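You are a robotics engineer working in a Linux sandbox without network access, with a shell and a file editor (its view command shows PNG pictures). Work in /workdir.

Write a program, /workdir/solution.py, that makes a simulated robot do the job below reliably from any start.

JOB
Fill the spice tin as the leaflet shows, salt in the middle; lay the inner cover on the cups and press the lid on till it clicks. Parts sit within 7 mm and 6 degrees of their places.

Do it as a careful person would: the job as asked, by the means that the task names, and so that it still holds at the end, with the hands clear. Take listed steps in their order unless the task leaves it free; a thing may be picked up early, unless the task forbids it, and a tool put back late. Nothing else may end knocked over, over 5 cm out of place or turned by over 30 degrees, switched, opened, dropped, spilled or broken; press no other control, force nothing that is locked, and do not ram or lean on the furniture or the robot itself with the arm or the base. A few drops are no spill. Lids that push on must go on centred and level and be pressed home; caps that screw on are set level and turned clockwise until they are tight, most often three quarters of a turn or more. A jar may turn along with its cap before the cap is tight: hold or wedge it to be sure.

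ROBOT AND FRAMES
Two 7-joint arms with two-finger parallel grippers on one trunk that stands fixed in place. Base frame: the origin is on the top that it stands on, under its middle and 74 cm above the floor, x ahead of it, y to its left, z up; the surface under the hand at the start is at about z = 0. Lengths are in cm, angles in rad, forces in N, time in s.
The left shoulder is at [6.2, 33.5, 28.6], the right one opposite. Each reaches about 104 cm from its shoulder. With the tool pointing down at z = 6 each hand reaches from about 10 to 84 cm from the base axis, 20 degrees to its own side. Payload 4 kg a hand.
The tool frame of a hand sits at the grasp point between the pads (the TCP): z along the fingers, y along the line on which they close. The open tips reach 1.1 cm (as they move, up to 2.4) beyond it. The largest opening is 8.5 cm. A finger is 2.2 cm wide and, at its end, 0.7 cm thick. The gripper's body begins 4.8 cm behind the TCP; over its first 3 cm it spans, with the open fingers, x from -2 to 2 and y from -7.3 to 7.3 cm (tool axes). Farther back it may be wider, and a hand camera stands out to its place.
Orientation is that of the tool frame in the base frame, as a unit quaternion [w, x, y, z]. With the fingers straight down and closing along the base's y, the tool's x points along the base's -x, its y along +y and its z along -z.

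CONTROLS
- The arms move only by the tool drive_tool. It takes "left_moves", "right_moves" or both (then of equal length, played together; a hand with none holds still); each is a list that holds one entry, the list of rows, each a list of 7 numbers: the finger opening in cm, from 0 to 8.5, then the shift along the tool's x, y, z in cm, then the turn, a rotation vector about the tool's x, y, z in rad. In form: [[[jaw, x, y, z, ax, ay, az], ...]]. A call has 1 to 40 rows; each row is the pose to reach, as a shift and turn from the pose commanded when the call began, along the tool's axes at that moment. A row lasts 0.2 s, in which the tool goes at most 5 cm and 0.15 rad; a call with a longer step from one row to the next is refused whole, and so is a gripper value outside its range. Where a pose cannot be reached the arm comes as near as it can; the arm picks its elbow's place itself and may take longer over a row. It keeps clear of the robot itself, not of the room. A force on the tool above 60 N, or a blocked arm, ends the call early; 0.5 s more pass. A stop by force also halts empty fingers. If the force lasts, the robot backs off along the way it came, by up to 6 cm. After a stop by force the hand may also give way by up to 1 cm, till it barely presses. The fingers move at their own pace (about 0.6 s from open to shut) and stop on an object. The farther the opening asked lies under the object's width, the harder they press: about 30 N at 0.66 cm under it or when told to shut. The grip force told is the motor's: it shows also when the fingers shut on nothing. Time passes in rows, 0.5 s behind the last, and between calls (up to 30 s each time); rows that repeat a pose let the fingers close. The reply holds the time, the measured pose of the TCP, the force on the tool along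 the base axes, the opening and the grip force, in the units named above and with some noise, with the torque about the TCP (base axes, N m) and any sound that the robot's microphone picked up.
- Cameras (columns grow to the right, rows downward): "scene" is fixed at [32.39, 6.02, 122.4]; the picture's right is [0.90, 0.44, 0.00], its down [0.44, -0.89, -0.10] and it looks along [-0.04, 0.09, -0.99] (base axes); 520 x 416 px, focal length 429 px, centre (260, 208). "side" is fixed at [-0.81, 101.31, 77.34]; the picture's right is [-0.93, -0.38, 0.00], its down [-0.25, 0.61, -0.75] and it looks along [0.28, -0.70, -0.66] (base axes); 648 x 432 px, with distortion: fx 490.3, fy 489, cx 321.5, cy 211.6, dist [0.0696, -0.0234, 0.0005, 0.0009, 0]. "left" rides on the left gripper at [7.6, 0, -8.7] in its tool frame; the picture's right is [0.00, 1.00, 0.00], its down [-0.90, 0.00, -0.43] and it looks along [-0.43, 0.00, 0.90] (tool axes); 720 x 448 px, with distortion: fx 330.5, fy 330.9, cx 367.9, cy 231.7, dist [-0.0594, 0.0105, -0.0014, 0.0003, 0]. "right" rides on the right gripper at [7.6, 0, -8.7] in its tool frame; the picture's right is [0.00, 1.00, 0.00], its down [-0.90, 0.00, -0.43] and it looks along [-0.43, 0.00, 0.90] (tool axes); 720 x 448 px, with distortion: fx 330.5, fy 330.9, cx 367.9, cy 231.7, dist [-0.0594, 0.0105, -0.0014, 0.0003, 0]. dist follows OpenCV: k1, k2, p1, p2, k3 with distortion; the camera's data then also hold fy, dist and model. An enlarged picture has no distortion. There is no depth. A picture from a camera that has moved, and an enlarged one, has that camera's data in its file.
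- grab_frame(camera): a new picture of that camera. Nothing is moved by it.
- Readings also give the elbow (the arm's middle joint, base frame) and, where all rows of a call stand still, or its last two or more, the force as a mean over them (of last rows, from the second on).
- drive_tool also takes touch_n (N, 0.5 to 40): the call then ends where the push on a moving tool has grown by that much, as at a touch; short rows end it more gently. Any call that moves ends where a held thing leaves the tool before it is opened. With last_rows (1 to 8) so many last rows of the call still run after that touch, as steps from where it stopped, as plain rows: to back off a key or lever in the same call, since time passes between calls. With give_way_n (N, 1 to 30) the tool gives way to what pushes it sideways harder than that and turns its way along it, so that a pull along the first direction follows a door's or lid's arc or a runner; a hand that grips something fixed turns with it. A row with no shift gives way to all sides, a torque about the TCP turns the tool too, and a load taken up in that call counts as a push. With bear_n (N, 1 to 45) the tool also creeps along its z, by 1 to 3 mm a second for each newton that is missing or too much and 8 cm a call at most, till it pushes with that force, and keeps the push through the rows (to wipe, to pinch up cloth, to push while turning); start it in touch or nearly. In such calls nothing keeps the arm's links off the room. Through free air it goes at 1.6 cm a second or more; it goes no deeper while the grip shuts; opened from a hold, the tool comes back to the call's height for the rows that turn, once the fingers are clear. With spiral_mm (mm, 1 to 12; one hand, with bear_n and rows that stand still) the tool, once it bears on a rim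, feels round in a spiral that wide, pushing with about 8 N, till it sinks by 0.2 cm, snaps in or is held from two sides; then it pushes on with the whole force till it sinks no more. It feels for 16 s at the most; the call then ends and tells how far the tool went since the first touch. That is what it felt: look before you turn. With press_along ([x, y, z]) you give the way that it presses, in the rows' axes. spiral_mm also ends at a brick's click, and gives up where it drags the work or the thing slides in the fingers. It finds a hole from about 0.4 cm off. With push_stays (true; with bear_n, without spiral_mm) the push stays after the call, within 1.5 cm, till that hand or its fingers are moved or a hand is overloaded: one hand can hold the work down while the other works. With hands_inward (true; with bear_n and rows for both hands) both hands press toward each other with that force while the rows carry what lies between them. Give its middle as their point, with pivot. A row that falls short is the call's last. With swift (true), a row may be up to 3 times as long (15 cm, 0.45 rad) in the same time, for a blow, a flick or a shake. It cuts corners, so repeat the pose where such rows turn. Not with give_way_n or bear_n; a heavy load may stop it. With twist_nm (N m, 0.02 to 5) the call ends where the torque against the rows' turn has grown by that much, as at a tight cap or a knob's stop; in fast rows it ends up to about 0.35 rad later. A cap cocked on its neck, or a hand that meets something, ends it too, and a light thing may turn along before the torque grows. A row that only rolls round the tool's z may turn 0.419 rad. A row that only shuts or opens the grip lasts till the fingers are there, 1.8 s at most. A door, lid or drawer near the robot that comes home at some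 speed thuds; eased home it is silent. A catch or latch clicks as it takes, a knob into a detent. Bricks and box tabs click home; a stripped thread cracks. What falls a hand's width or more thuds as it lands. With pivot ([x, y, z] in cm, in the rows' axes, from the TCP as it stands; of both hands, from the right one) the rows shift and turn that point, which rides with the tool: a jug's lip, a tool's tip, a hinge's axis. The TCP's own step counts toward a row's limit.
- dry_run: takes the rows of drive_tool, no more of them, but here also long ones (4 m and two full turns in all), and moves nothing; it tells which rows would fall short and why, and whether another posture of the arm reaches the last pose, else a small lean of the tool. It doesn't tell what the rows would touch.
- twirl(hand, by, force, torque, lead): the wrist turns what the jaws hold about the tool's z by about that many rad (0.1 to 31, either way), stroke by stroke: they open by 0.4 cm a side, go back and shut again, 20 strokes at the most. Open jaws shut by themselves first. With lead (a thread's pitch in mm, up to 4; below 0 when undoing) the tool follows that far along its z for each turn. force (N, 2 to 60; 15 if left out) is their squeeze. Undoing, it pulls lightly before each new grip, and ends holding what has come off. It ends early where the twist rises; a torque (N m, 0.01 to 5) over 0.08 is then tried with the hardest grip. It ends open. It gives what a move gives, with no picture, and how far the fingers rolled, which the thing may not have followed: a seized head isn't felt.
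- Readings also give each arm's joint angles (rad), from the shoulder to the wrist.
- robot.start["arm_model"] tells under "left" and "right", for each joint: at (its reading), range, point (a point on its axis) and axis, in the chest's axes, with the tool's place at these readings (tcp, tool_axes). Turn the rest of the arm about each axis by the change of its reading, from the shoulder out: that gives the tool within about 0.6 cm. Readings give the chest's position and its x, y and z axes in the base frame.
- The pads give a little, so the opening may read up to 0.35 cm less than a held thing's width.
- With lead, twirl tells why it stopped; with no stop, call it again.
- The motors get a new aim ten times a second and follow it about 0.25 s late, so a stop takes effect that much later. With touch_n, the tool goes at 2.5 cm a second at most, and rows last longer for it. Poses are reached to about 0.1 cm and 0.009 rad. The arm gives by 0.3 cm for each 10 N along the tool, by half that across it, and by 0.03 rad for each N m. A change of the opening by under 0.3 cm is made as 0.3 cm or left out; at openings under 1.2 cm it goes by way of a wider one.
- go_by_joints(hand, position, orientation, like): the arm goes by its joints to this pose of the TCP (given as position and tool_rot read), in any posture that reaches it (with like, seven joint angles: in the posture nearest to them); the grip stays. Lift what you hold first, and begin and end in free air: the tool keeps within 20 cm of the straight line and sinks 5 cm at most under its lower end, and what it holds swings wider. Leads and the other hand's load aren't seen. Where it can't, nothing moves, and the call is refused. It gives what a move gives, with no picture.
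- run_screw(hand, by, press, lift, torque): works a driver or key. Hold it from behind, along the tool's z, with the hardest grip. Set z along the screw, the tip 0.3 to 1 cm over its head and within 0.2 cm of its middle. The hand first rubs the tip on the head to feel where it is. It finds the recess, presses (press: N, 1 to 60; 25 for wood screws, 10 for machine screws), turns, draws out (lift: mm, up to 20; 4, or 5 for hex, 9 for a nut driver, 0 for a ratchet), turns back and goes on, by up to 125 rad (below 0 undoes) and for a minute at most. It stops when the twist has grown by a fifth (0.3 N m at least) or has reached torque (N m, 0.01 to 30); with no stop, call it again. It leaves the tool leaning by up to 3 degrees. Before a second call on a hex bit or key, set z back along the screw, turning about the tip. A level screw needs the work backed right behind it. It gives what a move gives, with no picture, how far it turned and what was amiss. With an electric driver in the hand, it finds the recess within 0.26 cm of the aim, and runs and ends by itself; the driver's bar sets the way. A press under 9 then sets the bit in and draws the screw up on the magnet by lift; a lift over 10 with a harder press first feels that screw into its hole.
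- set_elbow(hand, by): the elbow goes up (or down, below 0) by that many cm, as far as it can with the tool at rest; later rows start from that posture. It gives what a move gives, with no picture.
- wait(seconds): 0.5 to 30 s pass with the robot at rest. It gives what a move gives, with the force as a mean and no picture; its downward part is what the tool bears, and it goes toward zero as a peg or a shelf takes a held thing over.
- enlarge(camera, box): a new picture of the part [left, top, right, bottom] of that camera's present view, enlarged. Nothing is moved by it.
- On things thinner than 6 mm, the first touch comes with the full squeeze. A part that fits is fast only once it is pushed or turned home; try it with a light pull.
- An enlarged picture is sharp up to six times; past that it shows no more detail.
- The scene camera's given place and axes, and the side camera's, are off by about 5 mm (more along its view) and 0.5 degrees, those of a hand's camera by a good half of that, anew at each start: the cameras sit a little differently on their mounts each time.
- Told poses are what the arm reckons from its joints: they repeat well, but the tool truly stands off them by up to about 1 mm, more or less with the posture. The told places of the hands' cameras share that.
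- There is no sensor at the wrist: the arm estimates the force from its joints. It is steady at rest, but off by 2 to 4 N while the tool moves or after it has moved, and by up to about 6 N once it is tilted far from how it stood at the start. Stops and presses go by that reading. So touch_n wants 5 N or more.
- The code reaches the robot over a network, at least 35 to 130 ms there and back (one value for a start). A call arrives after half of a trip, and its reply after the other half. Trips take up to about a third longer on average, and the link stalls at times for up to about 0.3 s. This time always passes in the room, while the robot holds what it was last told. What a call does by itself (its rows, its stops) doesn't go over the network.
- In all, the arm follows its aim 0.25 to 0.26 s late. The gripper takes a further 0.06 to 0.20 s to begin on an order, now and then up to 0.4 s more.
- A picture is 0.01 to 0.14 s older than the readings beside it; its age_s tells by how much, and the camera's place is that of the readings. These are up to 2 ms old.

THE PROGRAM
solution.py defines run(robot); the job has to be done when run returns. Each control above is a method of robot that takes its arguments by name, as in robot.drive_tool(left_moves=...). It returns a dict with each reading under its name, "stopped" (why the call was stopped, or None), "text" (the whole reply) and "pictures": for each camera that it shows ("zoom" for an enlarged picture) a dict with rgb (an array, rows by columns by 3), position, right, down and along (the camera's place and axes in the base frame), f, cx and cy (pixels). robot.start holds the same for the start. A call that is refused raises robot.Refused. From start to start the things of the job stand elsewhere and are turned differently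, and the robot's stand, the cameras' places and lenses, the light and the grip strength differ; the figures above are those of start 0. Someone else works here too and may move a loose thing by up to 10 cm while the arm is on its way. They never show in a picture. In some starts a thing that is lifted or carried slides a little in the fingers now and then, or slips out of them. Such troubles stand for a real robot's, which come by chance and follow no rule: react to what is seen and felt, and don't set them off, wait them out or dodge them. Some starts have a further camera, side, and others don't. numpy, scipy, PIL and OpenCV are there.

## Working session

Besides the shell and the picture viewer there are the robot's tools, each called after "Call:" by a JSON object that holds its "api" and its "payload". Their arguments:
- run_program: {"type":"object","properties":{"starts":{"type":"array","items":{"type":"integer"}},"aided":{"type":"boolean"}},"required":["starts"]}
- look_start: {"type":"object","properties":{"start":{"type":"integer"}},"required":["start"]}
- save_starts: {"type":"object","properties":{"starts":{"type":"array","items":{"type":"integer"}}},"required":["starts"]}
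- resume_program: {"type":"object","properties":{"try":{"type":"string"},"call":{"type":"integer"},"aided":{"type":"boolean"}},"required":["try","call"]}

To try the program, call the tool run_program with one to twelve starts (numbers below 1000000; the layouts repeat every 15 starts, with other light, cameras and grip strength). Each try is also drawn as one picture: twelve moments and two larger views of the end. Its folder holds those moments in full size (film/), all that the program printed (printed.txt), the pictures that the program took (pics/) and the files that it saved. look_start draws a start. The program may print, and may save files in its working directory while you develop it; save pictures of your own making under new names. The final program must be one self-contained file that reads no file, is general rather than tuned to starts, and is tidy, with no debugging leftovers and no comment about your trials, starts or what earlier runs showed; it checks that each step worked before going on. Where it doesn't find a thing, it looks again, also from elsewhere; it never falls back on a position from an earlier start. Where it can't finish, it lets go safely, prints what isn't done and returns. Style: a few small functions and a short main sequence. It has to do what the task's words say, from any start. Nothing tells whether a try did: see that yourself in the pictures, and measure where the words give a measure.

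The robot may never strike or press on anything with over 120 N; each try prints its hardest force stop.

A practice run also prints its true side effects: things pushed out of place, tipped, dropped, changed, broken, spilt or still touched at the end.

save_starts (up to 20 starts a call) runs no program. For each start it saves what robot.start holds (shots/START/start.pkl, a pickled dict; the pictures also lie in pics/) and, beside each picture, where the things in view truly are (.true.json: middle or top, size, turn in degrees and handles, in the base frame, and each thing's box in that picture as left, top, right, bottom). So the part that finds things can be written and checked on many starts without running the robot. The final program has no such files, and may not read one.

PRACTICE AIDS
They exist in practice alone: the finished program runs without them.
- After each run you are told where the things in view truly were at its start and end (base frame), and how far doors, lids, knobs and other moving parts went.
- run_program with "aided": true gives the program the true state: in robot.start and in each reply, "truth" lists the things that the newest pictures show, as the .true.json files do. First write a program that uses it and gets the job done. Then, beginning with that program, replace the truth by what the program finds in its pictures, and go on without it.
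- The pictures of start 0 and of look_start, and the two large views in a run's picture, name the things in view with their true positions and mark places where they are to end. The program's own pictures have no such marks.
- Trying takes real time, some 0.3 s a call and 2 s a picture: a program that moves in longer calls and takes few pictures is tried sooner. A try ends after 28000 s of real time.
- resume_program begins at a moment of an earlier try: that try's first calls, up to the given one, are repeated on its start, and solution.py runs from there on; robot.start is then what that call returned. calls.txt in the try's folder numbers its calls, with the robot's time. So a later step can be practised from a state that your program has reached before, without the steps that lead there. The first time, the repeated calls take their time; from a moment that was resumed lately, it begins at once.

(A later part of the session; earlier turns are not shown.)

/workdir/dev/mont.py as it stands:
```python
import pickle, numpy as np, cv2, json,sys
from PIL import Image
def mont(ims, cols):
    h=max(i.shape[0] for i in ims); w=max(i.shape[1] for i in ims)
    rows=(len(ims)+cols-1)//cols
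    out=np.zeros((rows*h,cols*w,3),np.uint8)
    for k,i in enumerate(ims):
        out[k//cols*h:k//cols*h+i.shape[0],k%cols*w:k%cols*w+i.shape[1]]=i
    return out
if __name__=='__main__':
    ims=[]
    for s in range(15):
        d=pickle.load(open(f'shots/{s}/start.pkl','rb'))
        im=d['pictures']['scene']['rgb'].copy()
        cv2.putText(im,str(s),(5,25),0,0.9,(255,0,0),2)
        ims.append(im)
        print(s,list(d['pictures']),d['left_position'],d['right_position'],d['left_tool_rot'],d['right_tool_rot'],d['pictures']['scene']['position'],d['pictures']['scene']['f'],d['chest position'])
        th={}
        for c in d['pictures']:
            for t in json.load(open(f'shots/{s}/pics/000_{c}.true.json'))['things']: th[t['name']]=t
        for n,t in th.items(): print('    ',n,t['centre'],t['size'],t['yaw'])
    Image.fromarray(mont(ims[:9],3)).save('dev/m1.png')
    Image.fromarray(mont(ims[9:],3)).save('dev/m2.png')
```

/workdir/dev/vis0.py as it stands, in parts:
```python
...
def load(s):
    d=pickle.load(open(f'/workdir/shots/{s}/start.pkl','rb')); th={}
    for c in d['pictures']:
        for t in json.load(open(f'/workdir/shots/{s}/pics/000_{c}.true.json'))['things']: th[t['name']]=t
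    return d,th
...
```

```bash
cd /workdir/runs; ls 012_start0 012_start5; cut -c1-260 012_start0/log.txt | grep -n -E "TROUBLE|PLACED|SLIDE|CAL|DRY|heard" | head -50; echo; tail -75 012_start0/log.txt | cut -c1-270
```

```text
012_start0:
calls.txt
film
film.png
log.txt
pics
pics.pkl
printed.txt
solution.py

012_start5:
calls.txt
film
film.png
log.txt
pics
pics.pkl
printed.txt
solution.py
15:  37.2 CAL right [-0.03 -0.06 -0.23]
26:  56.1 CAL left [ 0.04 -0.11 -0.32]
38:  69.9 TROUBLE pick_up the coriander is not in the fingers
54:  88.0 TROUBLE pick_up the coriander is not in the fingers
83: 127.9 PLACED coriander seen [-0.21  0.05] true [-0.18  0.05]
95: 141.5 TROUBLE pick_up the chilli is not in the fingers
106: 154.4 TROUBLE pick_up the chilli has moved
133: 185.7 PLACED chilli seen [-0.03  0.05] true [ 0.   -0.01]
160: 216.4 PLACED turmeric seen [0.04 0.03] true [0.08 0.04]
189: 252.9 PLACED cumin seen [-0.12 -0.01] true [-0.02  0.05]
234: 312.3 PLACED fennel seen [0.01 0.11] true [0.1  0.11]
282: 383.2 PLACED mustard seen [-0.08 -0.07] true [-0.08 -0.04]
330: 443.1 PLACED salt seen [ 0.04 -0.03] true [0.1 0. ]
352: 472.6 TROUBLE set_into_tin the cover caught on its way in
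386: 522.3 PLACED cover seen [ 0.05 -0.  ] true [0.1 0. ]
407: 551.7 TROUBLE set_into_tin the lid has slid in the fingers
432: 584.4 TROUBLE set_into_tin the lid has slid in the fingers
460: 625.1 #375 let_go<set_into_tin right [27.69 20.42 10.79  1.31  0.  ] w 3.35 F [-1.  -0.9 -0.1] q [ 1.2  0.8  0.1  1.3 -0.1  1.   0.2] ['heard: snap']
466: 628.2 PLACED lid seen [-0.02  0.06] true [ 0.  -0.1]

 545.0 #325 pic 80 right pick_up
 545.0    FIT pick_up lid [ 34.06 -23.17] dr 0.01 q 0.74 moved 0.11 err [-0.14  0.03]
 547.5 #326 pick_up right [ 34.17 -23.24  14.5    0.26  -0.  ] w 2.75 F [-1.1 -1.4 -3. ] q [ 0.7  0.2  0.5  2.2 -0.2  0.7  0.1] 
 551.7 #328 set_into_tin right [27.53 20.61 14.3   1.31  0.  ] w 2.75 F [-1.  -1.2 -2.1] q [ 1.2  0.8  0.1  1.2 -0.1  1.1  0.2] 
 551.7 #329 pic 81 right set_into_tin
 551.7    FIT set_into_tin lid [27.83 20.77] dr -0.13 q 0.51 moved 0.44 err [0.23 0.17]
 551.7 TROUBLE set_into_tin the lid has slid in the fingers
 555.3 #331 set_down<free_hands right [26.12 -4.09 14.65  1.05  0.01] w 2.75 F [-2.1 -0.2 -1.9] q [ 1.1  0.3  0.2  2.1 -0.1  0.8  0.2] 
 557.3 #332 set_down<free_hands right [26.04 -3.96  6.86  1.05 -0.  ] w 2.75 F [-1.1 -0.4 -2.8] q [ 1.1  0.5  0.2  2.2 -0.2  0.5  0.2] 
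 560.5 #333 set_down<free_hands right [26.02 -3.92  4.61  1.05 -0.  ] w 2.75 F [-0.6 -0.6 -0.7] q [ 1.   0.6  0.1  2.2 -0.2  0.4  0.3] ['stopped in row 13 (right hand): the force on the tool changed by as much as was asked; the commanded pose now ']
 561.9 #334 let_go<set_down<free_hands right [26.01 -3.91  4.6   1.05  0.  ] w 3.24 F [-0.2  0.2 -1.6] q [ 1.1  0.6  0.1  2.2 -0.2  0.4  0.2] 
 564.0 #335 let_go<set_down<free_hands right [26.06 -3.98 14.48  1.05  0.  ] w 3.24 F [-0.6 -1.5 -1.5] q [ 1.1  0.3  0.2  2.1 -0.1  0.8  0.2] 
 567.3 #337 inspect right [27.68 20.67 17.13  1.3  -0.  ] w 8.48 F [-1.6 -2.1 -1.9] q [ 1.2  0.7  0.1  1.2 -0.1  1.2  0.2] 
 567.3 #338 pic 82 right inspect
 567.3    FIT inspect lid [27.65 20.88] dr -0.45 q 0.93 moved 0.25 err [ 1.55 24.78]
 567.3    FIT inspect tin [27.62 20.66] dr -0.02 q 0.86 moved 0.07 err [-0.18  0.06]
 567.3    FIT inspect lid [27.65 20.88] dr -0.45 q 0.92 moved 0.22 err [ 1.55 24.78]
 571.0 #340 pick_up right [26.04 -4.07 14.41  1.05 -0.  ] w 4.59 F [-0.7 -1.   0.3] q [ 1.1  0.3  0.2  2.1 -0.1  0.8  0.2] 
 571.0 #341 pic 83 right pick_up
 571.0    FIT pick_up lid [25.93 -3.8 ] dr 0.01 q 0.77 moved 0.11 err [-0.17  0.1 ]
 574.8 #342 pick_up right [25.89 -3.78  7.89  1.05  0.  ] w 4.59 F [-0.9 -2.   0. ] q [ 1.1  0.5  0.2  2.1 -0.1  0.5  0.2] 
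 574.8 #343 pic 84 right pick_up
 574.8    FIT pick_up lid [25.94 -3.82] dr -0.01 q 0.82 moved 0.06 err [-0.16  0.08]
 577.4 #344 pick_up right [25.96 -3.84  4.44  1.05  0.  ] w 4.59 F [ 0.  -0.9  0.1] q [ 1.1  0.6  0.1  2.2 -0.2  0.4  0.2] 
 578.8 #345 pick_up right [25.95 -3.83  4.44  1.05  0.  ] w 2.75 F [-1.2 -1.6  0.2] q [ 1.1  0.6  0.1  2.2 -0.2  0.4  0.2] 
 578.8 #346 pic 85 right pick_up
 578.8    FIT pick_up lid [25.85 -3.75] dr -0.01 q 0.73 moved 0.11 err [-0.15  0.05]
 581.3 #347 pick_up right [25.97 -3.8  14.48  1.05  0.  ] w 2.75 F [-0.9 -1.2 -3.5] q [ 1.1  0.3  0.2  2.1 -0.1  0.8  0.2] 
 584.4 #349 set_into_tin right [27.62 20.74 14.49  1.31 -0.  ] w 2.75 F [-1.7 -1.7 -2.2] q [ 1.2  0.8  0.1  1.2 -0.1  1.1  0.2] 
 584.4 #350 pic 86 right set_into_tin
 584.4    FIT set_into_tin lid [27.64 20.95] dr -0.26 q 0.54 moved 0.21 err [0.04 0.25]
 584.4 TROUBLE set_into_tin the lid has slid in the fingers
 587.7 #352 set_down<free_hands right [26.02 -4.11 14.64  1.05  0.  ] w 2.75 F [-1.  -0.1 -2.5] q [ 1.1  0.3  0.2  2.1 -0.1  0.8  0.2] 
 589.6 #353 set_down<free_hands right [25.98 -4.01  6.81  1.05  0.  ] w 2.75 F [-0.6 -0.1 -2.4] q [ 1.1  0.5  0.1  2.1 -0.1  0.5  0.2] 
 592.7 #354 set_down<free_hands right [25.97 -3.96  4.81  1.05 -0.  ] w 2.75 F [-4.1 -0.5  1.3] q [ 1.1  0.6  0.1  2.2 -0.2  0.4  0.2] ['stopped in row 12 (right hand): the force on the tool changed by as much as was asked; the commanded pose now ']
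 594.0 #355 let_go<set_down<free_hands right [25.96 -3.95  4.8   1.04  0.  ] w 3.27 F [-2.6  0.6 -0.9] q [ 1.1  0.6  0.1  2.2 -0.2  0.4  0.2] 
 596.2 #356 let_go<set_down<free_hands right [25.94 -3.96 14.56  1.04  0.  ] w 3.27 F [-1.2 -2.1 -2.1] q [ 1.1  0.3  0.2  2.1 -0.1  0.8  0.2] 
 599.4 #358 inspect right [27.55 20.71 17.07  1.31  0.  ] w 8.48 F [-0.7 -1.  -0.2] q [ 1.2  0.7  0.1  1.2 -0.1  1.2  0.2] 
 599.4 #359 pic 87 right inspect
 599.4    FIT inspect lid [27.65 20.85] dr -0.44 q 0.84 moved 0.19 err [ 1.65 24.85]
 599.4    FIT inspect tin [27.63 20.63] dr -0.01 q 0.87 moved 0.10 err [-0.17  0.03]
 599.4    FIT inspect lid [27.65 20.85] dr -0.44 q 0.88 moved 0.22 err [ 1.65 24.85]
 603.3 #361 pick_up right [26.04 -4.05 14.4   1.04 -0.01] w 4.59 F [-0.9 -0.3 -0.8] q [ 1.1  0.3  0.2  2.1 -0.1  0.7  0.2] 
 603.3 #362 pic 88 right pick_up
 603.3    FIT pick_up lid [25.85 -3.96] dr 0.00 q 0.68 moved 0.03 err [-0.15  0.04]
 607.2 #363 pick_up right [25.85 -4.03  7.88  1.05  0.01] w 4.59 F [-2.4 -1.9  0.5] q [ 1.1  0.5  0.2  2.1 -0.1  0.5  0.2] 
 607.2 #364 pic 89 right pick_up
 607.2    FIT pick_up lid [25.84 -3.98] dr -0.01 q 0.82 moved 0.12 err [-0.16  0.02]
 609.7 #365 pick_up right [25.84 -3.97  4.33  1.04  0.01] w 4.59 F [-1.2  0.   0. ] q [ 1.1  0.6  0.1  2.2 -0.2  0.4  0.2] 
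 611.2 #366 pick_up right [25.85 -3.95  4.45  1.04  0.01] w 2.75 F [-0.5 -0.6 -0.6] q [ 1.1  0.6  0.1  2.2 -0.2  0.4  0.2] 
 611.2 #367 pic 90 right pick_up
 611.2    FIT pick_up lid [25.74 -3.89] dr 0.01 q 0.72 moved 0.13 err [-0.16  0.01]
 613.7 #368 pick_up right [25.8  -3.96 14.46  1.05  0.  ] w 2.75 F [-0.8 -0.9 -2.3] q [ 1.1  0.3  0.2  2.1 -0.1  0.8  0.2] 
 616.8 #370 set_into_tin right [27.6  20.6  14.46  1.31  0.  ] w 2.75 F [-0.8 -1.7 -1.9] q [ 1.2  0.8  0.1  1.2 -0.1  1.1  0.2] 
 616.8 #371 pic 91 right set_into_tin
 616.8    FIT set_into_tin lid [27.59 20.79] dr 0.07 q 0.46 moved 0.18 err [-0.01  0.19]
 619.0 #372 set_into_tin right [27.68 20.49 12.72  1.31  0.  ] w 2.75 F [ 0.4 -0.6 -0.7] q [ 1.2  0.8  0.1  1.3 -0.1  1.1  0.2] 
 620.9 #373 set_into_tin right [27.6  20.43 12.36  1.31  0.  ] w 2.75 F [-0.2 -0.1 -1.4] q [ 1.2  0.8  0.1  1.3 -0.1  1.1  0.2] 
 623.7 #374 set_into_tin right [27.64 20.51 10.79  1.31  0.  ] w 2.75 F [-1.  -1.2  1.3] q [ 1.2  0.8  0.1  1.3 -0.1  1.   0.2] ['stopped in row 11 (right hand): the force on the tool changed by as much as was asked; the commanded pose now ']
 625.1 #375 let_go<set_into_tin right [27.69 20.42 10.79  1.31  0.  ] w 3.35 F [-1.  -0.9 -0.1] q [ 1.2  0.8  0.1  1.3 -0.1  1.   0.2] ['heard: snap']
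 626.6 #376 let_go<set_into_tin right [27.66 20.44 14.52  1.31 -0.  ] w 3.35 F [-1.5 -1.1 -1.7] q [ 1.2  0.8  0.1  1.2 -0.1  1.1  0.2] 
 628.2 #378 inspect right [27.58 20.65 16.99  1.31  0.  ] w 8.53 F [-2.1 -0.4 -1.2] q [ 1.2  0.7  0.1  1.2 -0.1  1.2  0.2] 
 628.2 #379 pic 92 right inspect
 628.2    FIT inspect lid [27.61 20.69] dr 0.07 q 0.50 moved 0.06 err [-0.09  0.19]
 628.2    FIT inspect lid [27.61 20.69] dr 0.07 q 0.50 moved 0.06 err [-0.09  0.19]
 628.2 PLACED lid seen [-0.02  0.06] true [ 0.  -0.1]
 630.1 #381 press_lid right [27.62 20.68 14.45  1.31  0.  ] w 0.0 F [-1.1 -1.9 -1.4] q [ 1.2  0.8  0.1  1.2 -0.1  1.1  0.2] 
 631.9 #382 press_lid right [27.61 20.65 13.    1.31  0.  ] w 0.0 F [-2.4 -1.3 -0.3] q [ 1.2  0.8  0.1  1.3 -0.1  1.1  0.2] 
 635.6 #383 press_lid right [27.66 20.71 12.56  1.3  -0.  ] w 0.0 F [-1.8 -0.9  0.7] q [ 1.2  0.8  0.1  1.3 -0.1  1.1  0.2] ['stopped in row 16 (right hand): the force on the tool changed by as much as was asked; the commanded pose now ']
 637.0 #384 press_lid right [27.76 20.73 14.5   1.3  -0.  ] w 0.0 F [-1.8 -2.1 -1.3] q [ 1.2  0.8  0.1  1.2 -0.   1.1  0.2] 
 638.6 #386 inspect<press_lid right [27.68 20.57 17.02  1.31 -0.01] w 8.53 F [-0.1 -0.3 -1. ] q [ 1.2  0.7  0.1  1.2 -0.1  1.2  0.2] 
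 638.6 #387 pic 93 right inspect<press_lid
 638.6    FIT inspect<press_lid lid [27.63 20.7 ] dr 0.07 q 0.51 moved 0.07 err [-0.07  0.1 ]
 638.6    FIT inspect<press_lid lid [27.63 20.7 ] dr 0.07 q 0.51 moved 0.07 err [-0.07  0.1 ]
 643.5 #389 park right [ 34.11 -32.96  20.19   0.     0.  ] w 8.53 F [-1.  -0.8 -0.8] q [ 0.6  0.1  0.6  2.2 -0.1  0.9  0.1] 
```

```bash
cd /workdir/runs; grep -n -E "TROUBLE|PLACED|SLIDE|CAL" 012_start5/log.txt | cut -c1-200 | head -30; grep -n DRY 012_start5/log.txt | cut -c1-360 | head -8; tail -60 012_start5/log.txt | grep -v DRY | cut -c1-260
```

```text
13:  38.3 CAL right [-0.04  0.03 -0.23]
27:  63.4 CAL left [ 0.13 -0.17  0.1 ]
52:  98.6 PLACED coriander seen [-0.03 -0.04] true [-0.03 -0.03]
78: 131.8 PLACED chilli seen [-0.12 -0.02] true [-0.05 -0.07]
82: 137.3 TROUBLE pick_up the right hand finds no way
85: 137.3 TROUBLE pick_up the right hand finds no way
88: 137.3 TROUBLE pick_up the right hand finds no way
91: 137.3 TROUBLE pick_up the right hand finds no way
94: 137.3 TROUBLE pick_up the right hand finds no way
97: 137.3 TROUBLE pick_up the right hand finds no way
100: 137.3 TROUBLE pick_up the right hand finds no way
103: 137.3 TROUBLE pick_up the right hand finds no way
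20:  54.1 DRY calibrate<calibrate left hand would fall short: row 25, 26 (row 25: the arm would meet the robot's body; short by 0.0 cm and 0.611 rad; another posture of the arm reaches the last pose)
21:  54.1 DRY calibrate<calibrate left hand would fall short: row 24, 25, 26 (row 24: the arm would meet the robot's body; short by 0.0 cm and 0.471 rad; another posture of the arm reaches the last pose)
80: 137.3 DRY pick_up right hand would fall short: row 11, 24, 25, 26 (row 11: the arm would meet the robot's body; short by 0.7 cm and 0.087 rad; another posture of the arm reaches the last pose)
81: 137.3 DRY pick_up right hand would fall short: row 8, 9, 10, 11, 12, 13, 14, 15, 16, 17, 18, 19, 20, 21, 22, 23, 24, 25, 26 (row 8: the arm would meet the robot's body; short by 1.0 cm and 0.035 rad; another posture of the arm reaches the last pose)
83: 137.3 DRY pick_up right hand would fall short: row 11, 24, 25, 26 (row 11: the arm would meet the robot's body; short by 0.7 cm and 0.087 rad; another posture of the arm reaches the last pose)
84: 137.3 DRY pick_up right hand would fall short: row 8, 9, 10, 11, 12, 13, 14, 15, 16, 17, 18, 19, 20, 21, 22, 23, 24, 25, 26 (row 8: the arm would meet the robot's body; short by 1.0 cm and 0.035 rad; another posture of the arm reaches the last pose)
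86: 137.3 DRY pick_up right hand would fall short: row 11, 24, 25, 26 (row 11: the arm would meet the robot's body; short by 0.7 cm and 0.087 rad; another posture of the arm reaches the last pose)
87: 137.3 DRY pick_up right hand would fall short: row 8, 9, 10, 11, 12, 13, 14, 15, 16, 17, 18, 19, 20, 21, 22, 23, 24, 25, 26 (row 8: the arm would meet the robot's body; short by 1.0 cm and 0.035 rad; another posture of the arm reaches the last pose)
  88.0 #38 set_into_tin left [29.65 13.95 11.    0.24 -0.  ] w 5.62 F [0.2 0.6 0.8] q [ 0.6  0.3 -0.1  2.2  0.1  0.6 -1. ] 
  92.0 #39 set_into_tin left [29.63 14.02  7.04  0.24  0.01] w 5.62 F [-0.6 -0.3  1. ] q [ 0.6  0.4 -0.1  2.3  0.1  0.4 -1. ] 
  93.3 #40 let_go<set_into_tin left [29.64 14.02  7.05  0.24  0.01] w 6.29 F [-0.6 -0.3  1.6] q [ 0.6  0.4 -0.1  2.3  0.1  0.4 -1. ] 
  95.3 #41 let_go<set_into_tin left [29.64 14.05 14.55  0.24  0.  ] w 6.29 F [-0.3  0.2  0.9] q [ 0.6  0.2 -0.1  2.2  0.   0.7 -1. ] 
  98.6 #43 inspect left [23.82 12.57 16.94 -0.79 -0.  ] w 8.51 F [-0.1 -0.3  1.6] q [ 0.5  0.1 -0.3  2.2  0.1  0.8 -0.1] 
  98.6 #44 pic 9 left inspect
  98.6    FIT inspect tin [23.79 12.63] dr 0.02 q 0.77 moved 0.20 err [0.09 0.03]
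  98.6    FIT inspect coriander [29.59 14.03] dr -0.01 q 0.97 moved 0.05 err [0.09 0.03]
  98.6 PLACED coriander seen [-0.03 -0.04] true [-0.03 -0.03]
 103.2 #46 pick_up left [36.43 20.58 14.53  0.52  0.  ] w 7.51 F [ 1.   0.1 -0.4] q [ 0.4  0.3  0.   2.1 -0.   0.7 -0.9] 
 103.2 #47 pic 10 left pick_up
 103.2    FIT pick_up chilli [36.08 21.07] dr 0.02 q 0.97 moved 0.14 err [0.08 0.07]
 106.9 #48 pick_up left [36.05 21.06  8.75  0.52 -0.  ] w 7.51 F [-0.1 -0.3  2.4] q [ 0.4  0.4  0.   2.2 -0.   0.5 -0.9] 
 106.9 #49 pic 11 left pick_up
 106.9    FIT pick_up chilli [36.08 21.1 ] dr 0.02 q 0.84 moved 0.04 err [0.08 0.1 ]
 109.5 #50 pick_up left [36.08 21.05  5.37  0.52  0.  ] w 7.51 F [ 0.4 -1.4  0.9] q [ 0.4  0.5  0.   2.2 -0.   0.4 -0.9] 
 111.1 #51 pick_up left [36.08 21.05  5.39  0.52  0.  ] w 5.7 F [ 0.4 -1.4  1.2] q [ 0.4  0.5  0.   2.2 -0.   0.4 -0.9] 
 111.1 #52 pic 12 left pick_up
 111.1    FIT pick_up chilli [36.1  21.11] dr 0.01 q 0.79 moved 0.02 err [0.1  0.11]
 113.4 #53 pick_up left [36.08 21.11 14.47  0.52  0.  ] w 5.7 F [ 0.4 -0.9  0.2] q [ 0.4  0.3  0.   2.1 -0.   0.7 -0.9] 
 117.6 #55 set_into_tin left [27.89  8.32 14.5  -0.81 -0.  ] w 5.7 F [-0.7  0.   0.7] q [ 0.6  0.3 -0.3  2.1  0.2  0.7 -0.2] 
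 117.6 #56 pic 13 left set_into_tin
 117.6    FIT set_into_tin chilli [27.97  8.41] dr 0.01 q 0.93 moved 0.14 err [0.07 0.11]
 117.6    FIT set_into_tin tin [23.74 12.68] dr 0.04 q 0.67 moved 0.07 err [0.04 0.08]
 120.7 #57 set_into_tin left [27.91  8.2  11.34 -0.81 -0.  ] w 5.7 F [-1.8 -1.2  1.3] q [ 0.6  0.4 -0.3  2.2  0.2  0.6 -0.2] 
 122.6 #58 set_into_tin left [27.76  8.28 11.05 -0.81  0.  ] w 5.7 F [-1.1 -0.6  1.1] q [ 0.6  0.4 -0.3  2.2  0.2  0.6 -0.3] 
 126.6 #59 set_into_tin left [27.8   8.19  7.14 -0.81  0.  ] w 5.7 F [-0.9 -0.3  0.6] q [ 0.6  0.5 -0.3  2.2  0.3  0.5 -0.3] 
 128.0 #60 let_go<set_into_tin left [27.81  8.18  7.1  -0.8   0.  ] w 6.33 F [0.1 0.4 1.5] q [ 0.6  0.5 -0.3  2.2  0.3  0.5 -0.3] 
 129.9 #61 let_go<set_into_tin left [27.79  8.21 14.6  -0.8  -0.  ] w 6.33 F [ 0.6 -0.7 -0.4] q [ 0.6  0.3 -0.3  2.1  0.2  0.7 -0.2] 
 131.8 #63 inspect left [23.73 12.62 16.93 -0.79 -0.  ] w 8.51 F [ 0.6 -0.5  0.1] q [ 0.5  0.1 -0.4  2.2  0.1  0.8 -0.2] 
 131.8 #64 pic 14 left inspect
 131.8    FIT inspect tin [23.79 12.62] dr 0.01 q 0.78 moved 0.19 err [0.09 0.02]
 131.8    FIT inspect coriander [29.58 14.01] dr -0.01 q 0.95 moved 0.01 err [0.08 0.01]
 131.8    FIT inspect chilli [27.83  8.27] dr -0.02 q 0.99 moved 0.09 err [0.03 0.07]
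 131.8 PLACED chilli seen [-0.12 -0.02] true [-0.05 -0.07]
 137.3 #66 park<pick_up left [25.54 63.36 20.    1.    0.01] w 8.51 F [-1.5 -1.3  1.1] q [-0.6  0.3  0.6  2.  -0.2  1.   0.2] 
 137.3 TROUBLE pick_up the right hand finds no way
 137.3 TROUBLE pick_up the right hand finds no way
 137.3 TROUBLE pick_up the right hand finds no way
 137.3 TROUBLE pick_up the right hand finds no way
 137.3 TROUBLE pick_up the right hand finds no way
 137.3 TROUBLE pick_up the right hand finds no way
 137.3 TROUBLE pick_up the right hand finds no way
 137.3 TROUBLE pick_up the right hand finds no way
```

```bash
cd /workdir/runs; cat 012_start0/printed.txt | cut -c1-600; tail -25 012_start0/calls.txt | cut -c1-200; python3 -c "
import pickle
P=pickle.load(open('012_start0/pics.pkl','rb'))
for i in range(66,len(P)):
    p=P[i];T=p['truth']
    print(i,p['label'],round(p['clock']),{k:(T[k]['centre'],T[k].get('size'),T[k].get('tilt')) for k in ('lid','cover') if k in T}, T['tin']['centre'])
print(P[-1]['truth']['lid'])
"; sed -n 28,106p 012_start0/log.txt | cut -c1-250
```

```text
events: ['70s the coriander is not in the fingers', '88s the coriander is not in the fingers', '142s the chilli is not in the fingers', '154s the chilli has moved', '473s the cover caught on its way in', '552s the lid has slid in the fingers', '584s the lid has slid in the fingers'] dry 0
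365 609.7 s drive_tool
366 611.2 s drive_tool
367 611.3 s grab_frame
368 613.7 s drive_tool
369 614.1 s dry_run
370 616.8 s drive_tool
371 616.9 s grab_frame
372 619.0 s drive_tool
373 620.9 s drive_tool
374 623.7 s drive_tool
375 625.1 s drive_tool
376 626.6 s drive_tool
377 626.9 s dry_run
378 628.2 s drive_tool
379 628.3 s grab_frame
380 628.8 s dry_run
381 630.1 s drive_tool
382 631.9 s drive_tool
383 635.6 s drive_tool
384 637.0 s drive_tool
385 637.3 s dry_run
386 638.6 s drive_tool
387 638.7 s grab_frame
388 639.1 s dry_run
389 643.5 s drive_tool
66 inspect 446 {'lid': ([34.3, -23.3, 1.9], [19.2, 19.2, 3.8], 0), 'cover': ([33.6, 62.0, 1.0], [17.3, 17.3, 1.9], 0)} [27.7, 20.6, 3.7]
67 pick_up 450 {'lid': ([34.3, -23.3, 1.9], [19.2, 19.2, 3.8], 0), 'cover': ([33.6, 62.0, 1.0], [17.3, 17.3, 1.9], 0)} [27.7, 20.6, 3.7]
68 pick_up 455 {'lid': ([34.3, -23.3, 1.9], [19.2, 19.2, 3.8], 0), 'cover': ([33.6, 62.0, 1.0], [17.3, 17.3, 1.9], 0)} [27.7, 20.6, 3.7]
69 pick_up 459 {'lid': ([34.3, -23.3, 1.9], [19.2, 19.2, 3.8], 0), 'cover': ([33.6, 62.0, 1.0], [17.3, 17.3, 1.9], 0)} [27.7, 20.6, 3.7]
70 set_into_tin 465 {'lid': ([34.3, -23.3, 1.9], [19.2, 19.2, 3.8], 0), 'cover': ([27.9, 20.5, 12.6], [17.3, 17.3, 1.9], 0)} [27.7, 20.6, 3.7]
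71 inspect 491 {'lid': ([34.3, -23.3, 1.9], [19.2, 19.2, 3.8], 0), 'cover': ([31.1, 46.0, 1.0], [17.3, 17.3, 1.9], 0)} [27.8, 20.6, 3.7]
72 pick_up 494 {'lid': ([34.3, -23.3, 1.9], [19.2, 19.2, 3.8], 0), 'cover': ([31.1, 46.0, 1.0], [17.3, 17.3, 1.9], 0)} [27.8, 20.6, 3.7]
73 pick_up 499 {'lid': ([34.3, -23.3, 1.9], [19.2, 19.2, 3.8], 0), 'cover': ([31.1, 46.0, 1.0], [17.3, 17.3, 1.9], 0)} [27.8, 20.6, 3.7]
74 pick_up 503 {'lid': ([34.3, -23.3, 1.9], [19.2, 19.2, 3.8], 0), 'cover': ([31.1, 46.0, 1.0], [17.3, 17.3, 1.9], 0)} [27.8, 20.6, 3.7]
75 set_into_tin 509 {'lid': ([34.3, -23.3, 1.9], [19.2, 19.2, 3.8], 0), 'cover': ([28.0, 20.5, 12.6], [17.3, 17.3, 1.9], 0)} [27.8, 20.6, 3.7]
76 inspect 522 {'lid': ([34.3, -23.3, 1.9], [19.2, 19.2, 3.8], 0), 'cover': ([27.9, 20.6, 5.9], [17.3, 17.3, 1.9], 0)} [27.8, 20.6, 3.7]
77 inspect 533 {'lid': ([34.3, -23.3, 1.9], [19.2, 19.2, 3.8], 0), 'cover': ([27.9, 20.6, 5.9], [17.3, 17.3, 1.9], 0)} [27.8, 20.6, 3.7]
78 pick_up 537 {'lid': ([34.3, -23.3, 1.9], [19.2, 19.2, 3.8], 0), 'cover': ([27.9, 20.6, 5.9], [17.3, 17.3, 1.9], 0)} [27.8, 20.6, 3.7]
79 pick_up 541 {'lid': ([34.3, -23.3, 1.9], [19.2, 19.2, 3.8], 0), 'cover': ([27.9, 20.6, 5.9], [17.3, 17.3, 1.9], 0)} [27.8, 20.6, 3.7]
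80 pick_up 545 {'lid': ([34.2, -23.2, 1.9], [19.2, 19.2, 3.8], 0), 'cover': ([27.9, 20.6, 5.9], [17.3, 17.3, 1.9], 0)} [27.8, 20.6, 3.7]
81 set_into_tin 552 {'lid': ([27.6, 20.6, 11.6], [19.2, 19.2, 3.8], 2), 'cover': ([27.9, 20.6, 5.9], [17.3, 17.3, 1.9], 0)} [27.8, 20.6, 3.7]
82 inspect 567 {'lid': ([26.1, -3.9, 1.9], [19.2, 19.2, 3.8], 0), 'cover': ([27.9, 20.6, 5.9], [17.3, 17.3, 1.9], 0)} [27.8, 20.6, 3.7]
83 pick_up 571 {'lid': ([26.1, -3.9, 1.9], [19.2, 19.2, 3.8], 0), 'cover': ([27.9, 20.6, 5.9], [17.3, 17.3, 1.9], 0)} [27.8, 20.6, 3.7]
84 pick_up 575 {'lid': ([26.1, -3.9, 1.9], [19.2, 19.2, 3.8], 0), 'cover': ([27.9, 20.6, 5.9], [17.3, 17.3, 1.9], 0)} [27.8, 20.6, 3.7]
85 pick_up 579 {'lid': ([26.0, -3.8, 1.9], [19.2, 19.2, 3.8], 0), 'cover': ([27.9, 20.6, 5.9], [17.3, 17.3, 1.9], 0)} [27.8, 20.6, 3.7]
86 set_into_tin 584 {'lid': ([27.6, 20.7, 11.6], [19.2, 19.2, 3.8], 0), 'cover': ([27.9, 20.6, 5.9], [17.3, 17.3, 1.9], 0)} [27.8, 20.6, 3.7]
87 inspect 599 {'lid': ([26.0, -4.0, 1.9], [19.2, 19.2, 3.8], 0), 'cover': ([27.9, 20.6, 5.9], [17.3, 17.3, 1.9], 0)} [27.8, 20.6, 3.7]
88 pick_up 603 {'lid': ([26.0, -4.0, 1.9], [19.2, 19.2, 3.8], 0), 'cover': ([27.9, 20.6, 5.9], [17.3, 17.3, 1.9], 0)} [27.8, 20.6, 3.7]
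89 pick_up 607 {'lid': ([26.0, -4.0, 1.9], [19.2, 19.2, 3.8], 0), 'cover': ([27.9, 20.6, 5.9], [17.3, 17.3, 1.9], 0)} [27.8, 20.6, 3.7]
90 pick_up 611 {'lid': ([25.9, -3.9, 1.9], [19.2, 19.2, 3.8], 0), 'cover': ([27.9, 20.6, 5.9], [17.3, 17.3, 1.9], 0)} [27.8, 20.6, 3.7]
91 set_into_tin 617 {'lid': ([27.6, 20.6, 11.9], [19.2, 19.2, 3.8], 0), 'cover': ([27.9, 20.6, 5.9], [17.3, 17.3, 1.9], 0)} [27.8, 20.6, 3.7]
92 inspect 628 {'lid': ([27.7, 20.5, 8.3], [19.2, 19.2, 3.8], 0), 'cover': ([27.9, 20.6, 5.9], [17.3, 17.3, 1.9], 0)} [27.7, 20.6, 3.7]
93 inspect<press_lid 639 {'lid': ([27.7, 20.6, 8.3], [19.2, 19.2, 3.8], 0), 'cover': ([27.9, 20.6, 5.9], [17.3, 17.3, 1.9], 0)} [27.7, 20.6, 3.7]
{'name': 'window lid', 'centre': [27.7, 20.6, 8.3], 'size': [19.2, 19.2, 3.8], 'yaw': -43.0, 'tilt': 0, 'foot_top_z': [6.3, 10.2]}
  60.7 #26 pic 5 left pick_up
  60.7    FIT pick_up coriander [36.12  3.39] dr 0.01 q 1.00 moved 0.06 err [0.02 0.09]
  64.2 #27 pick_up left [36.17  3.35  8.72 -0.79 -0.01] w 7.53 F [-0.1 -0.8  0.4] q [ 0.6  0.6 -0.3  1.9  0.2  0.7 -0.2] 
  64.2 #28 pic 6 left pick_up
  64.2    FIT pick_up coriander [36.1   3.39] dr 0.00 q 1.00 moved 0.09 err [-0.    0.09]
  66.8 #29 pick_up left [36.13  3.38  5.36 -0.79 -0.  ] w 7.53 F [ 1.  -1.1 -0.6] q [ 0.6  0.6 -0.2  1.9  0.2  0.6 -0.2] 
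  68.3 #30 pick_up left [36.13  3.4   5.36 -0.79 -0.  ] w 5.67 F [ 1.2 -0.5  0. ] q [ 0.6  0.6 -0.2  1.9  0.2  0.6 -0.2] 
  68.3 #31 pic 7 left pick_up
  68.3    FIT pick_up coriander [36.13  3.43] dr 0.02 q 0.77 moved 0.06 err [0.03 0.13]
  69.9 #32 pick_up left [36.12  3.35 11.03 -0.79 -0.01] w 4.72 F [-0.4 -0.2 -2.8] q [ 0.6  0.5 -0.3  1.9  0.2  0.8 -0.2] ['stopped in row 5 (left hand): the held thing left the tool; the commanded pose is now the measured one']
  69.9 TROUBLE pick_up the coriander is not in the fingers
  71.5 #33 free_hands left [36.09  3.35 14.52 -0.79 -0.  ] w 4.72 F [-1.6 -0.6 -3.2] q [ 0.6  0.5 -0.3  1.8  0.2  0.9 -0.2] 
  73.4 #35 find left [36.63  1.44 20.01 -0.79 -0.  ] w 8.53 F [-0.4  1.1 -1.9] q [ 0.6  0.4 -0.3  1.7  0.2  1.  -0.1] 
  73.4 #36 pic 8 scene find
  73.4 #37 pic 9 left find
  78.7 #39 pick_up left [36.19  3.59 14.43 -0.79 -0.  ] w 7.53 F [-0.1 -0.1 -1.2] q [ 0.6  0.5 -0.3  1.8  0.2  0.9 -0.1] 
  78.7 #40 pic 10 left pick_up
  78.7    FIT pick_up coriander [36.18  3.48] dr 0.01 q 1.00 moved 0.11 err [0.08 0.08]
  82.1 #41 pick_up left [36.16  3.49  8.85 -0.78  0.  ] w 7.53 F [ 2.1  0.6 -0.5] q [ 0.6  0.6 -0.2  1.9  0.2  0.7 -0.2] 
  82.1 #42 pic 11 left pick_up
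  82.1    FIT pick_up coriander [36.14  3.47] dr 0.00 q 1.00 moved 0.13 err [0.04 0.07]
  84.8 #43 pick_up left [36.15  3.43  5.29 -0.79 -0.  ] w 7.53 F [-1.   0.2  0.3] q [ 0.6  0.7 -0.2  1.9  0.2  0.6 -0.2] 
  86.3 #44 pick_up left [36.16  3.42  5.29 -0.79 -0.  ] w 5.67 F [-0.9  0.2  0.5] q [ 0.6  0.7 -0.2  1.9  0.2  0.6 -0.2] 
  86.3 #45 pic 12 left pick_up
  86.3    FIT pick_up coriander [36.14  3.49] dr 0.01 q 0.76 moved 0.01 err [-0.06  0.09]
  88.0 #46 pick_up left [36.09  3.39 12.31 -0.79  0.  ] w 4.72 F [-0.7 -1.  -2.1] q [ 0.6  0.5 -0.3  1.9  0.2  0.8 -0.2] ['stopped in row 6 (left hand): the held thing left the tool; the commanded pose is now the measured one']
  88.0 TROUBLE pick_up the coriander is not in the fingers
  89.6 #47 free_hands left [36.08  3.37 14.52 -0.79  0.  ] w 4.72 F [-1.2 -0.5 -3.3] q [ 0.6  0.5 -0.3  1.8  0.2  0.9 -0.2] 
  91.5 #49 find left [36.68  1.44 19.95 -0.8   0.  ] w 8.53 F [-0.7  1.6 -2. ] q [ 0.6  0.4 -0.3  1.7  0.1  1.  -0.1] 
  91.5 #50 pic 13 scene find
  91.5 #51 pic 14 left find
  96.5 #53 pick_up left [34.46  2.85 14.46 -0.79  0.  ] w 7.53 F [ 0.3 -0.8  0.2] q [ 0.6  0.5 -0.3  1.9  0.2  0.8 -0.2] 
  96.5 #54 pic 15 left pick_up
  96.5    FIT pick_up coriander [34.32  2.8 ] dr 0.01 q 1.00 moved 0.09 err [0.02 0.1 ]
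 100.0 #55 pick_up left [34.33  2.74  8.82 -0.79 -0.  ] w 7.53 F [-0.5  0.1 -1. ] q [ 0.6  0.6 -0.2  1.9  0.2  0.7 -0.2] 
 100.0 #56 pic 16 left pick_up
 100.0    FIT pick_up coriander [34.27  2.79] dr 0.01 q 1.00 moved 0.16 err [-0.03  0.09]
 102.5 #57 pick_up left [34.24  2.81  5.31 -0.78 -0.  ] w 7.53 F [-0.2 -0.2  0.1] q [ 0.7  0.6 -0.2  2.   0.2  0.6 -0.3] 
 104.1 #58 pick_up left [34.25  2.82  5.32 -0.78 -0.  ] w 5.59 F [-0.3 -0.4  0.3] q [ 0.7  0.6 -0.2  2.   0.2  0.6 -0.3] 
 104.1 #59 pic 17 left pick_up
 104.1    FIT pick_up coriander [34.35  2.77] dr 0.07 q 0.67 moved 0.08 err [0.05 0.07]
 106.4 #60 pick_up left [34.28  2.83 14.5  -0.78  0.  ] w 5.59 F [-2.4  0.5 -4.2] q [ 0.6  0.5 -0.3  1.9  0.2  0.8 -0.2] 
 111.3 #62 set_into_tin left [30.8  25.86 14.42  1.03  0.  ] w 5.59 F [-0.5 -2.1 -1.5] q [ 0.4  0.2  0.2  2.3 -0.1  0.7 -1.2] 
 111.3 #63 pic 18 left set_into_tin
 111.3    FIT set_into_tin coriander [30.88 25.88] dr 0.01 q 0.76 moved 0.07 err [ 0.08 -0.02]
 111.3    FIT set_into_tin tin [27.62 20.71] dr -0.05 q 0.59 moved 0.21 err [-0.08  0.01]
 114.4 #64 set_into_tin left [30.57 25.88 11.28  1.03 -0.  ] w 5.59 F [-0.5 -1.2 -1.5] q [ 0.4  0.2  0.2  2.4 -0.1  0.5 -1.2] 
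 116.2 #65 set_into_tin left [30.64 25.75 11.02  1.03 -0.  ] w 5.59 F [-0.9  1.1 -0.5] q [ 0.4  0.2  0.2  2.4 -0.1  0.5 -1.2] 
 120.2 #66 set_into_tin left [30.6  25.92  7.02  1.03 -0.  ] w 5.59 F [ 1.5 -0.5 -2.2] q [ 0.4  0.4  0.1  2.4 -0.1  0.3 -1.2] 
 121.9 #67 let_go<set_into_tin left [30.61 25.92  7.03  1.03 -0.  ] w 6.24 F [ 1.5 -0.5 -1.5] q [ 0.4  0.4  0.1  2.4 -0.1  0.3 -1.2] 
 123.9 #68 let_go<set_into_tin left [30.63 25.91 14.55  1.03 -0.  ] w 6.24 F [-0.6 -1.1 -3.8] q [ 0.5  0.1  0.2  2.3 -0.   0.7 -1.3] 
 127.9 #70 inspect left [27.64 20.74 16.96 -0.53 -0.  ] w 8.53 F [ 0.4  1.  -1.6] q [ 0.4  0.1 -0.1  2.3  0.   0.8  0. ] 
 127.9 #71 pic 19 left inspect
 127.9    FIT inspect tin [27.74 20.77] dr 0.01 q 0.93 moved 0.18 err [0.04 0.07]
 127.9    FIT inspect coriander [30.61 25.97] dr -0.00 q 0.97 moved 0.22 err [0.01 0.07]
 127.9 PLACED coriander seen [-0.21  0.05] true [-0.18  0.05]
 131.7 #73 pick_up left [33.41 35.97 14.54  0.53  0.  ] w 7.53 F [ 0.8 -0.8 -2. ] q [ 0.1  0.2  0.3  2.3 -0.1  0.7 -0.3] 
 131.7 #74 pic 20 left pick_up
 131.7    FIT pick_up chilli [32.81 36.39] dr -0.00 q 0.97 moved 0.13 err [ 0.01 -0.01]
 135.3 #75 pick_up left [32.8  36.36  8.75  0.52 -0.  ] w 7.53 F [-1.7 -1.  -0.6] q [ 0.   0.3  0.2  2.4 -0.2  0.4 -0.2] 
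 135.3 #76 pic 21 left pick_up
 135.3    FIT pick_up chilli [32.81 36.38] dr -0.00 q 0.99 moved 0.10 err [ 0.01 -0.02]
 137.7 #77 pick_up left [32.77 36.32  5.38  0.53  0.  ] w 7.53 F [-2.1 -0.1 -0.9] q [-0.   0.4  0.2  2.4 -0.2  0.3 -0.2] 
 139.7 #78 pick_up left [32.86 36.37  5.37  0.53  0.  ] w 5.67 F [-1.5  0.  -0.9] q [-0.   0.4  0.2  2.4 -0.2  0.3 -0.2] 
 139.7 #79 pic 22 left pick_up
 139.7    FIT pick_up chilli [32.84 36.32] dr 0.01 q 0.82 moved 0.07 err [-0.06  0.02]
 141.5 #80 pick_up left [32.73 36.33 12.97  0.53  0.  ] w 4.72 F [-0.4 -0.3 -1.6] q [ 0.1  0.2  0.2  2.3 -0.1  0.6 -0.3] ['stopped in row 7 (left hand): the held thing left the tool; the commanded pose is now the measured one']
 141.5 TROUBLE pick_up the chilli is not in the fingers
 142.8 #81 free_hands left [32.74 36.33 14.55  0.53 -0.  ] w 4.72 F [-0.7 -2.  -2.8] q [ 0.1  0.2  0.3  2.3 -0.1  0.7 -0.3] 
 145.3 #83 find left [35.8  36.04 19.99  0.1  -0.  ] w 8.53 F [-1.8 -0.1 -4.4] q [ 0.1  0.1  0.2  2.1 -0.   0.9  0. ] 
 145.3 #84 pic 23 scene find
 145.3 #85 pic 24 left find
 150.8 #87 pick_up left [33.98 34.39 14.41  0.79  0.01] w 7.53 F [-0.5  0.3  0. ] q [ 0.2  0.2  0.3  2.3 -0.1  0.7 -0.6] 
 150.8 #88 pic 25 left pick_up
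 150.8    FIT pick_up chilli [33.2  34.86] dr 0.00 q 0.94 moved 0.05 err [-0.    0.06]
 154.4 #89 pick_up left [33.19 34.89  8.83  0.79 -0.  ] w 7.53 F [-0.5 -0.1 -0.6] q [ 0.1  0.3  0.2  2.4 -0.2  0.4 -0.5] 
 154.4 #90 pic 26 left pick_up
 154.4    FIT pick_up chilli [38.64 31.91] dr -0.00 q 0.81 moved 0.10 err [0.04 0.01]
 154.4 TROUBLE pick_up the chilli has moved
```

View /workdir/runs/012_start0/film.png

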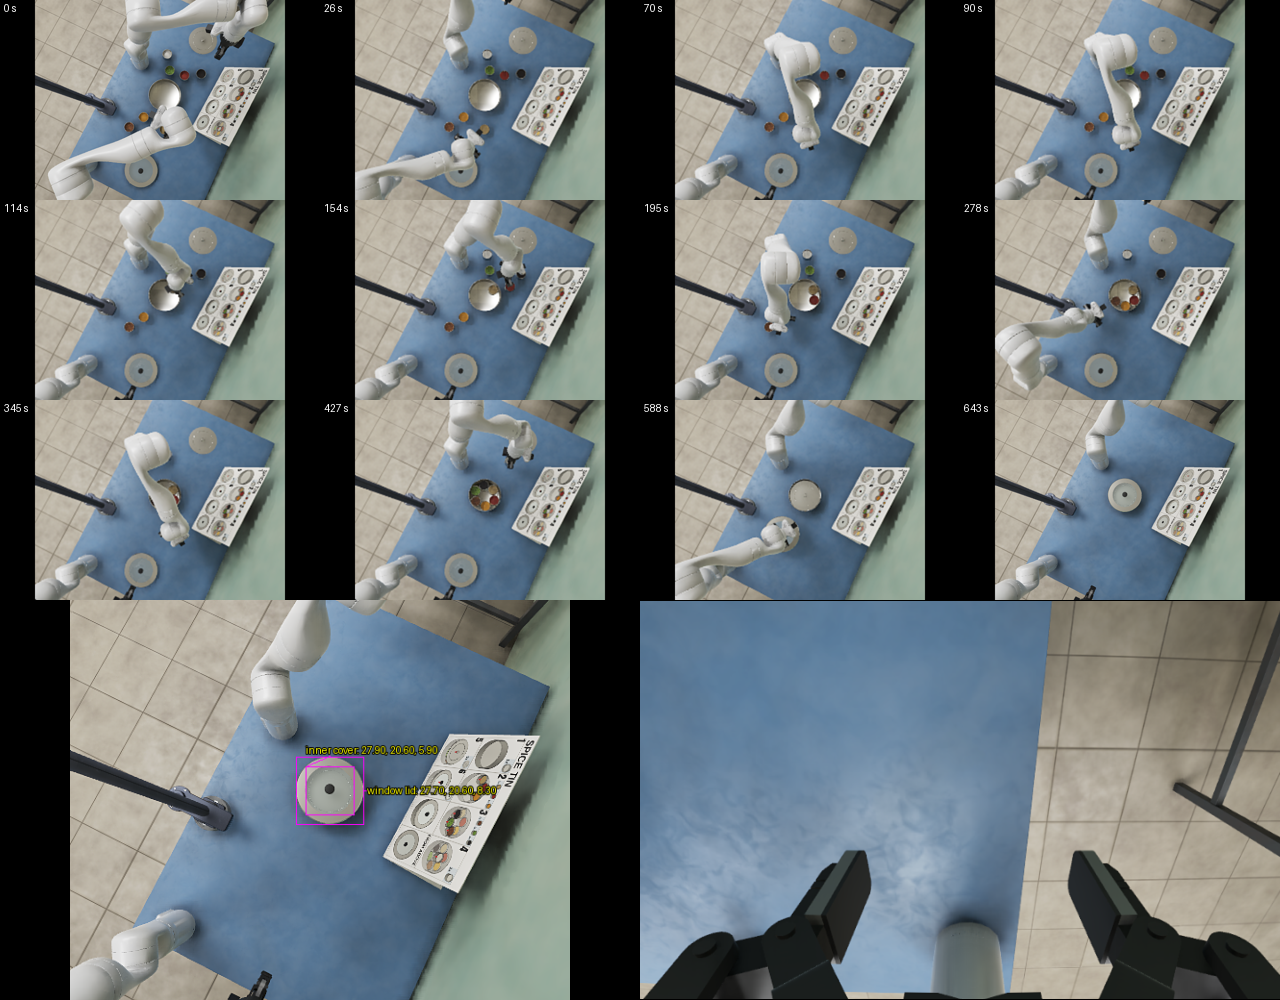

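```bash
cd /workdir/dev; cat lg.py; grep -n -i -B2 -A28 "def press\|def put_lid\|def lid" proto.py | head -120; ls ../runs/009_start2 ../runs/010_start0
```

```text
import sys,re; sys.path.insert(0,'/workdir/dev')
from mont import *
# lg.py run regex cols scale
log=pickle.load(open(sys.argv[1]+'/log.pkl','rb')); sc=float(sys.argv[4]); ims=[]
for k,e in enumerate(log):
    if re.search(sys.argv[2],e['label']):
        i=cv2.resize(e['pic']['rgb'],None,fx=sc,fy=sc,interpolation=cv2.INTER_AREA); cv2.putText(i,f"{k} {e['label']}",(4,16),0,0.55,(255,0,0),2); ims.append(i)
Image.fromarray(mont(ims,int(sys.argv[3]))).save('/workdir/dev/m1.png')
../runs/009_start2:
calls.txt
film
film.png
pics
printed.txt
solution.py

../runs/010_start0:
calls.txt
film
film.png
pics
printed.txt
solution.py
```

```bash
cd /workdir/runs; grep -n -i "snap\|heard" */printed.txt | cut -c1-260 | head -40; grep -n -i -A22 "snap\|press" ../dev/proto.py | head -90
```

```text
007_start0/printed.txt:261:  342.5 right [27.69 20.76 10.59  1.31 -0.  ] w 2.75 gf 30.1 F [-2.6 -5.5 18. ] q [ 1.1  0.8 -0.1  1.3  0.1  1.   0.1] ['heard: snap'] 
008_start1/printed.txt:294:  310.4 right [31.36 20.23 10.58  1.04  0.2 ] w 2.77 gf 28.6 F [-1.  -5.6 16.4] q [ 1.1  1.  -0.1  0.9  0.1  1.4 -0.1] ['heard: snap']
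11:np.set_printoptions(suppress=True)
12-def unit(a): return np.stack([np.cos(a), np.sin(a)], -1)
13-def angle(v): return np.arctan2(v[..., 1], v[..., 0])
14-def norm(v): return np.linalg.norm(v, axis=-1)
15-def wrap(a): return (a + np.pi) % (2 * np.pi) - np.pi
16-def axes(pose):
17-    pose = np.asarray(pose, float); flat = pose.reshape(-1, 5)
18-    e = np.c_[flat[:, 3:], np.full(len(flat), np.pi)]
19-    return Rotation.from_euler("ZYX", e).as_matrix().reshape(pose.shape[:-1] + (3, 3))
20-def tips(jaw): return np.interp(jaw, [0, 2, 3.5, 5.7, 7, 8.5], [2.41, 2.42, 2.34, 1.98, 1.65, 1.11])
21-
22-def hand_balls(jaw):
23-    h = jaw / 2
24-    half = [(.7, h + .35, 1.4, .6), (-.7, h + .35, 1.4, .6), (0, h + 1, -1.5, 1.3), (0, 5.3, -5.5, 2.2), (0, 0, -8, 4), (8.3, 0, -10, 2.5), (5, 2.5, -17, 3), (0, 0, -16, 4.7), (0, 0, -23, 4.7), (0, 0, -31, 4.7)]
25-    return np.array(half + [(x, -y, z, r) for x, y, z, r in half if y])
26-
27-class Job:
28-    def __init__(s, robot):
29-        s.robot, s.at, s.log = robot, {}, []
30-        s.hands = [Hand(s, "right"), Hand(s, "left")]
31-        s.last = robot.start
32-        s.truth(robot.start)
33-    def truth(s, r):
--
43:    def snap(s, cam, label):
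44-        r = s.robot.grab_frame(camera=cam); s.truth(r)
45-        s.log.append(dict(label=label, cam=cam, pic=r["pictures"][cam], truth=s.tr, leaflet=s.leaflet, state={k: v for k, v in s.last.items() if k.startswith(cam)}))
46-        n = label.split()[-1]
47-        if n in s.tr: print("   see", label, s.tr[n]["centre"], "tilt", s.tr[n]["tilt"], "tin", s.at["tin"])
48-    def clearance(s, poses, balls, skip=()):
49-        pts = poses[..., None, :3] + np.einsum("...ij,bj->...bi", axes(poses), balls[:, :3])
50-        xy, z = pts[..., :2], pts[..., 2]
51-        gaps = []
52-        posts = [(0, 0, 5, 10), (-5, 0, 4, 11), (0, 0, 3, 99), (6, 33, 5, 34), (6, -33, 5, 34)]
53-        for x, y, r, top in posts:
54-            gaps.append(np.hypot(np.maximum(norm(xy - [x, y]) - r, 0), np.maximum(z - top, 0)))
55-        for n, p in s.at.items():
56-            if n not in skip:
57-                r, h = SIZE[n]; d = norm(xy - p[:2]) - r
58-                d = np.abs(d + .1) - .1 if n == "tin" else d
59-                gaps.append(np.hypot(np.maximum(d, 0), np.maximum(z - p[2] - h, 0)))
60-        foot, a = s.leaflet
61-        back, side = (xy - foot) @ unit(a), np.abs((xy - foot) @ unit(a + np.pi / 2))
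62-        gaps.append(np.maximum(np.maximum(.59 * z - .81 * back, side - 21), z - 26.5))
63-        gaps.append(22 - back)
64-        return (np.min(gaps, 0) - balls[:, 3]).min(-1)
65-
--
199:        job.snap(hand.name, "over " + name)
200-        hand.follow(above(p, p[2] + 3.5)[None], 2.5)
201:        job.snap(hand.name, "near " + name)
202-        if norm(job.at[name] - was) < .3: break
203-        print("MOVED", name, was, job.at[name])
204-    hand.follow(p[None], 1.5)
205-    hand.fingers(0 if name not in CUPS else 4.8); hand.load = name
206:    job.snap(hand.name, "gripped " + name)
207-    off = job.at[name] - hand.pose()[:3]
208-    hand.follow(above(p)[None], 2.)
209:    job.snap(hand.name, "lifted " + name)
210-    return hand, staged, off
211-
212-def release(job, hand, name, jaw):
213-    hand.fingers(jaw); hand.load = None
214:    job.snap(hand.name, "released " + name)
215-    hand.follow(above(hand.pose())[None], 2.)
216:    job.snap(hand.name, "left " + name)
217-
218-def best(job, hand, poses, name):
219-    twist = np.abs(wrap(poses[:, 3] - angle(hand.wrist(poses))))
220-    room = job.clearance(above(poses), hand.balls(), skip=job.at)
221-    cost = np.maximum(2 - ok(hand, poses), 0) * 3 + .5 * twist + np.maximum(4 - room, 0)
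222-    for p in poses[np.argsort(cost)]:
223-        if hand.can_follow(hand.route(p)[0]): return p
224-    raise RuntimeError("no place " + name)
225-
226-def stage(job, hand, name):
227-    from scipy.spatial import Delaunay
228-    lean = LEANS[np.abs(np.array(LEANS) - hand.pose()[4]).argmin()]
229-    g = np.stack(np.meshgrid(np.arange(-20, 70, 1.5), np.arange(-50, 80, 1.5)), -1).reshape(-1, 2)
230-    g = g[Delaunay(job.seen).find_simplex(g) >= 0]
231-    spots = np.c_[g, np.full(len(g), 2.), 0 * g]
232-    room = job.clearance(spots, np.array([[0, 0, 0, 2.85]]), skip=[name])
233-    room[norm(g - job.at["tin"][:2]) < 10] = -1
234-    nxt = np.full(len(g), -9.)
235-    for h in job.hands:
236-        if ok(h, insert_poses(job, name)).max() > 0:
237-            v = np.c_[g, np.full(len(g), 5.3), angle(g - h.shoulder[:2]), np.zeros(len(g))]
238-            nxt = np.maximum(nxt, ok(h, v))
--
245:            hand.travel(p); job.snap(hand.name, "overspot " + name)
```

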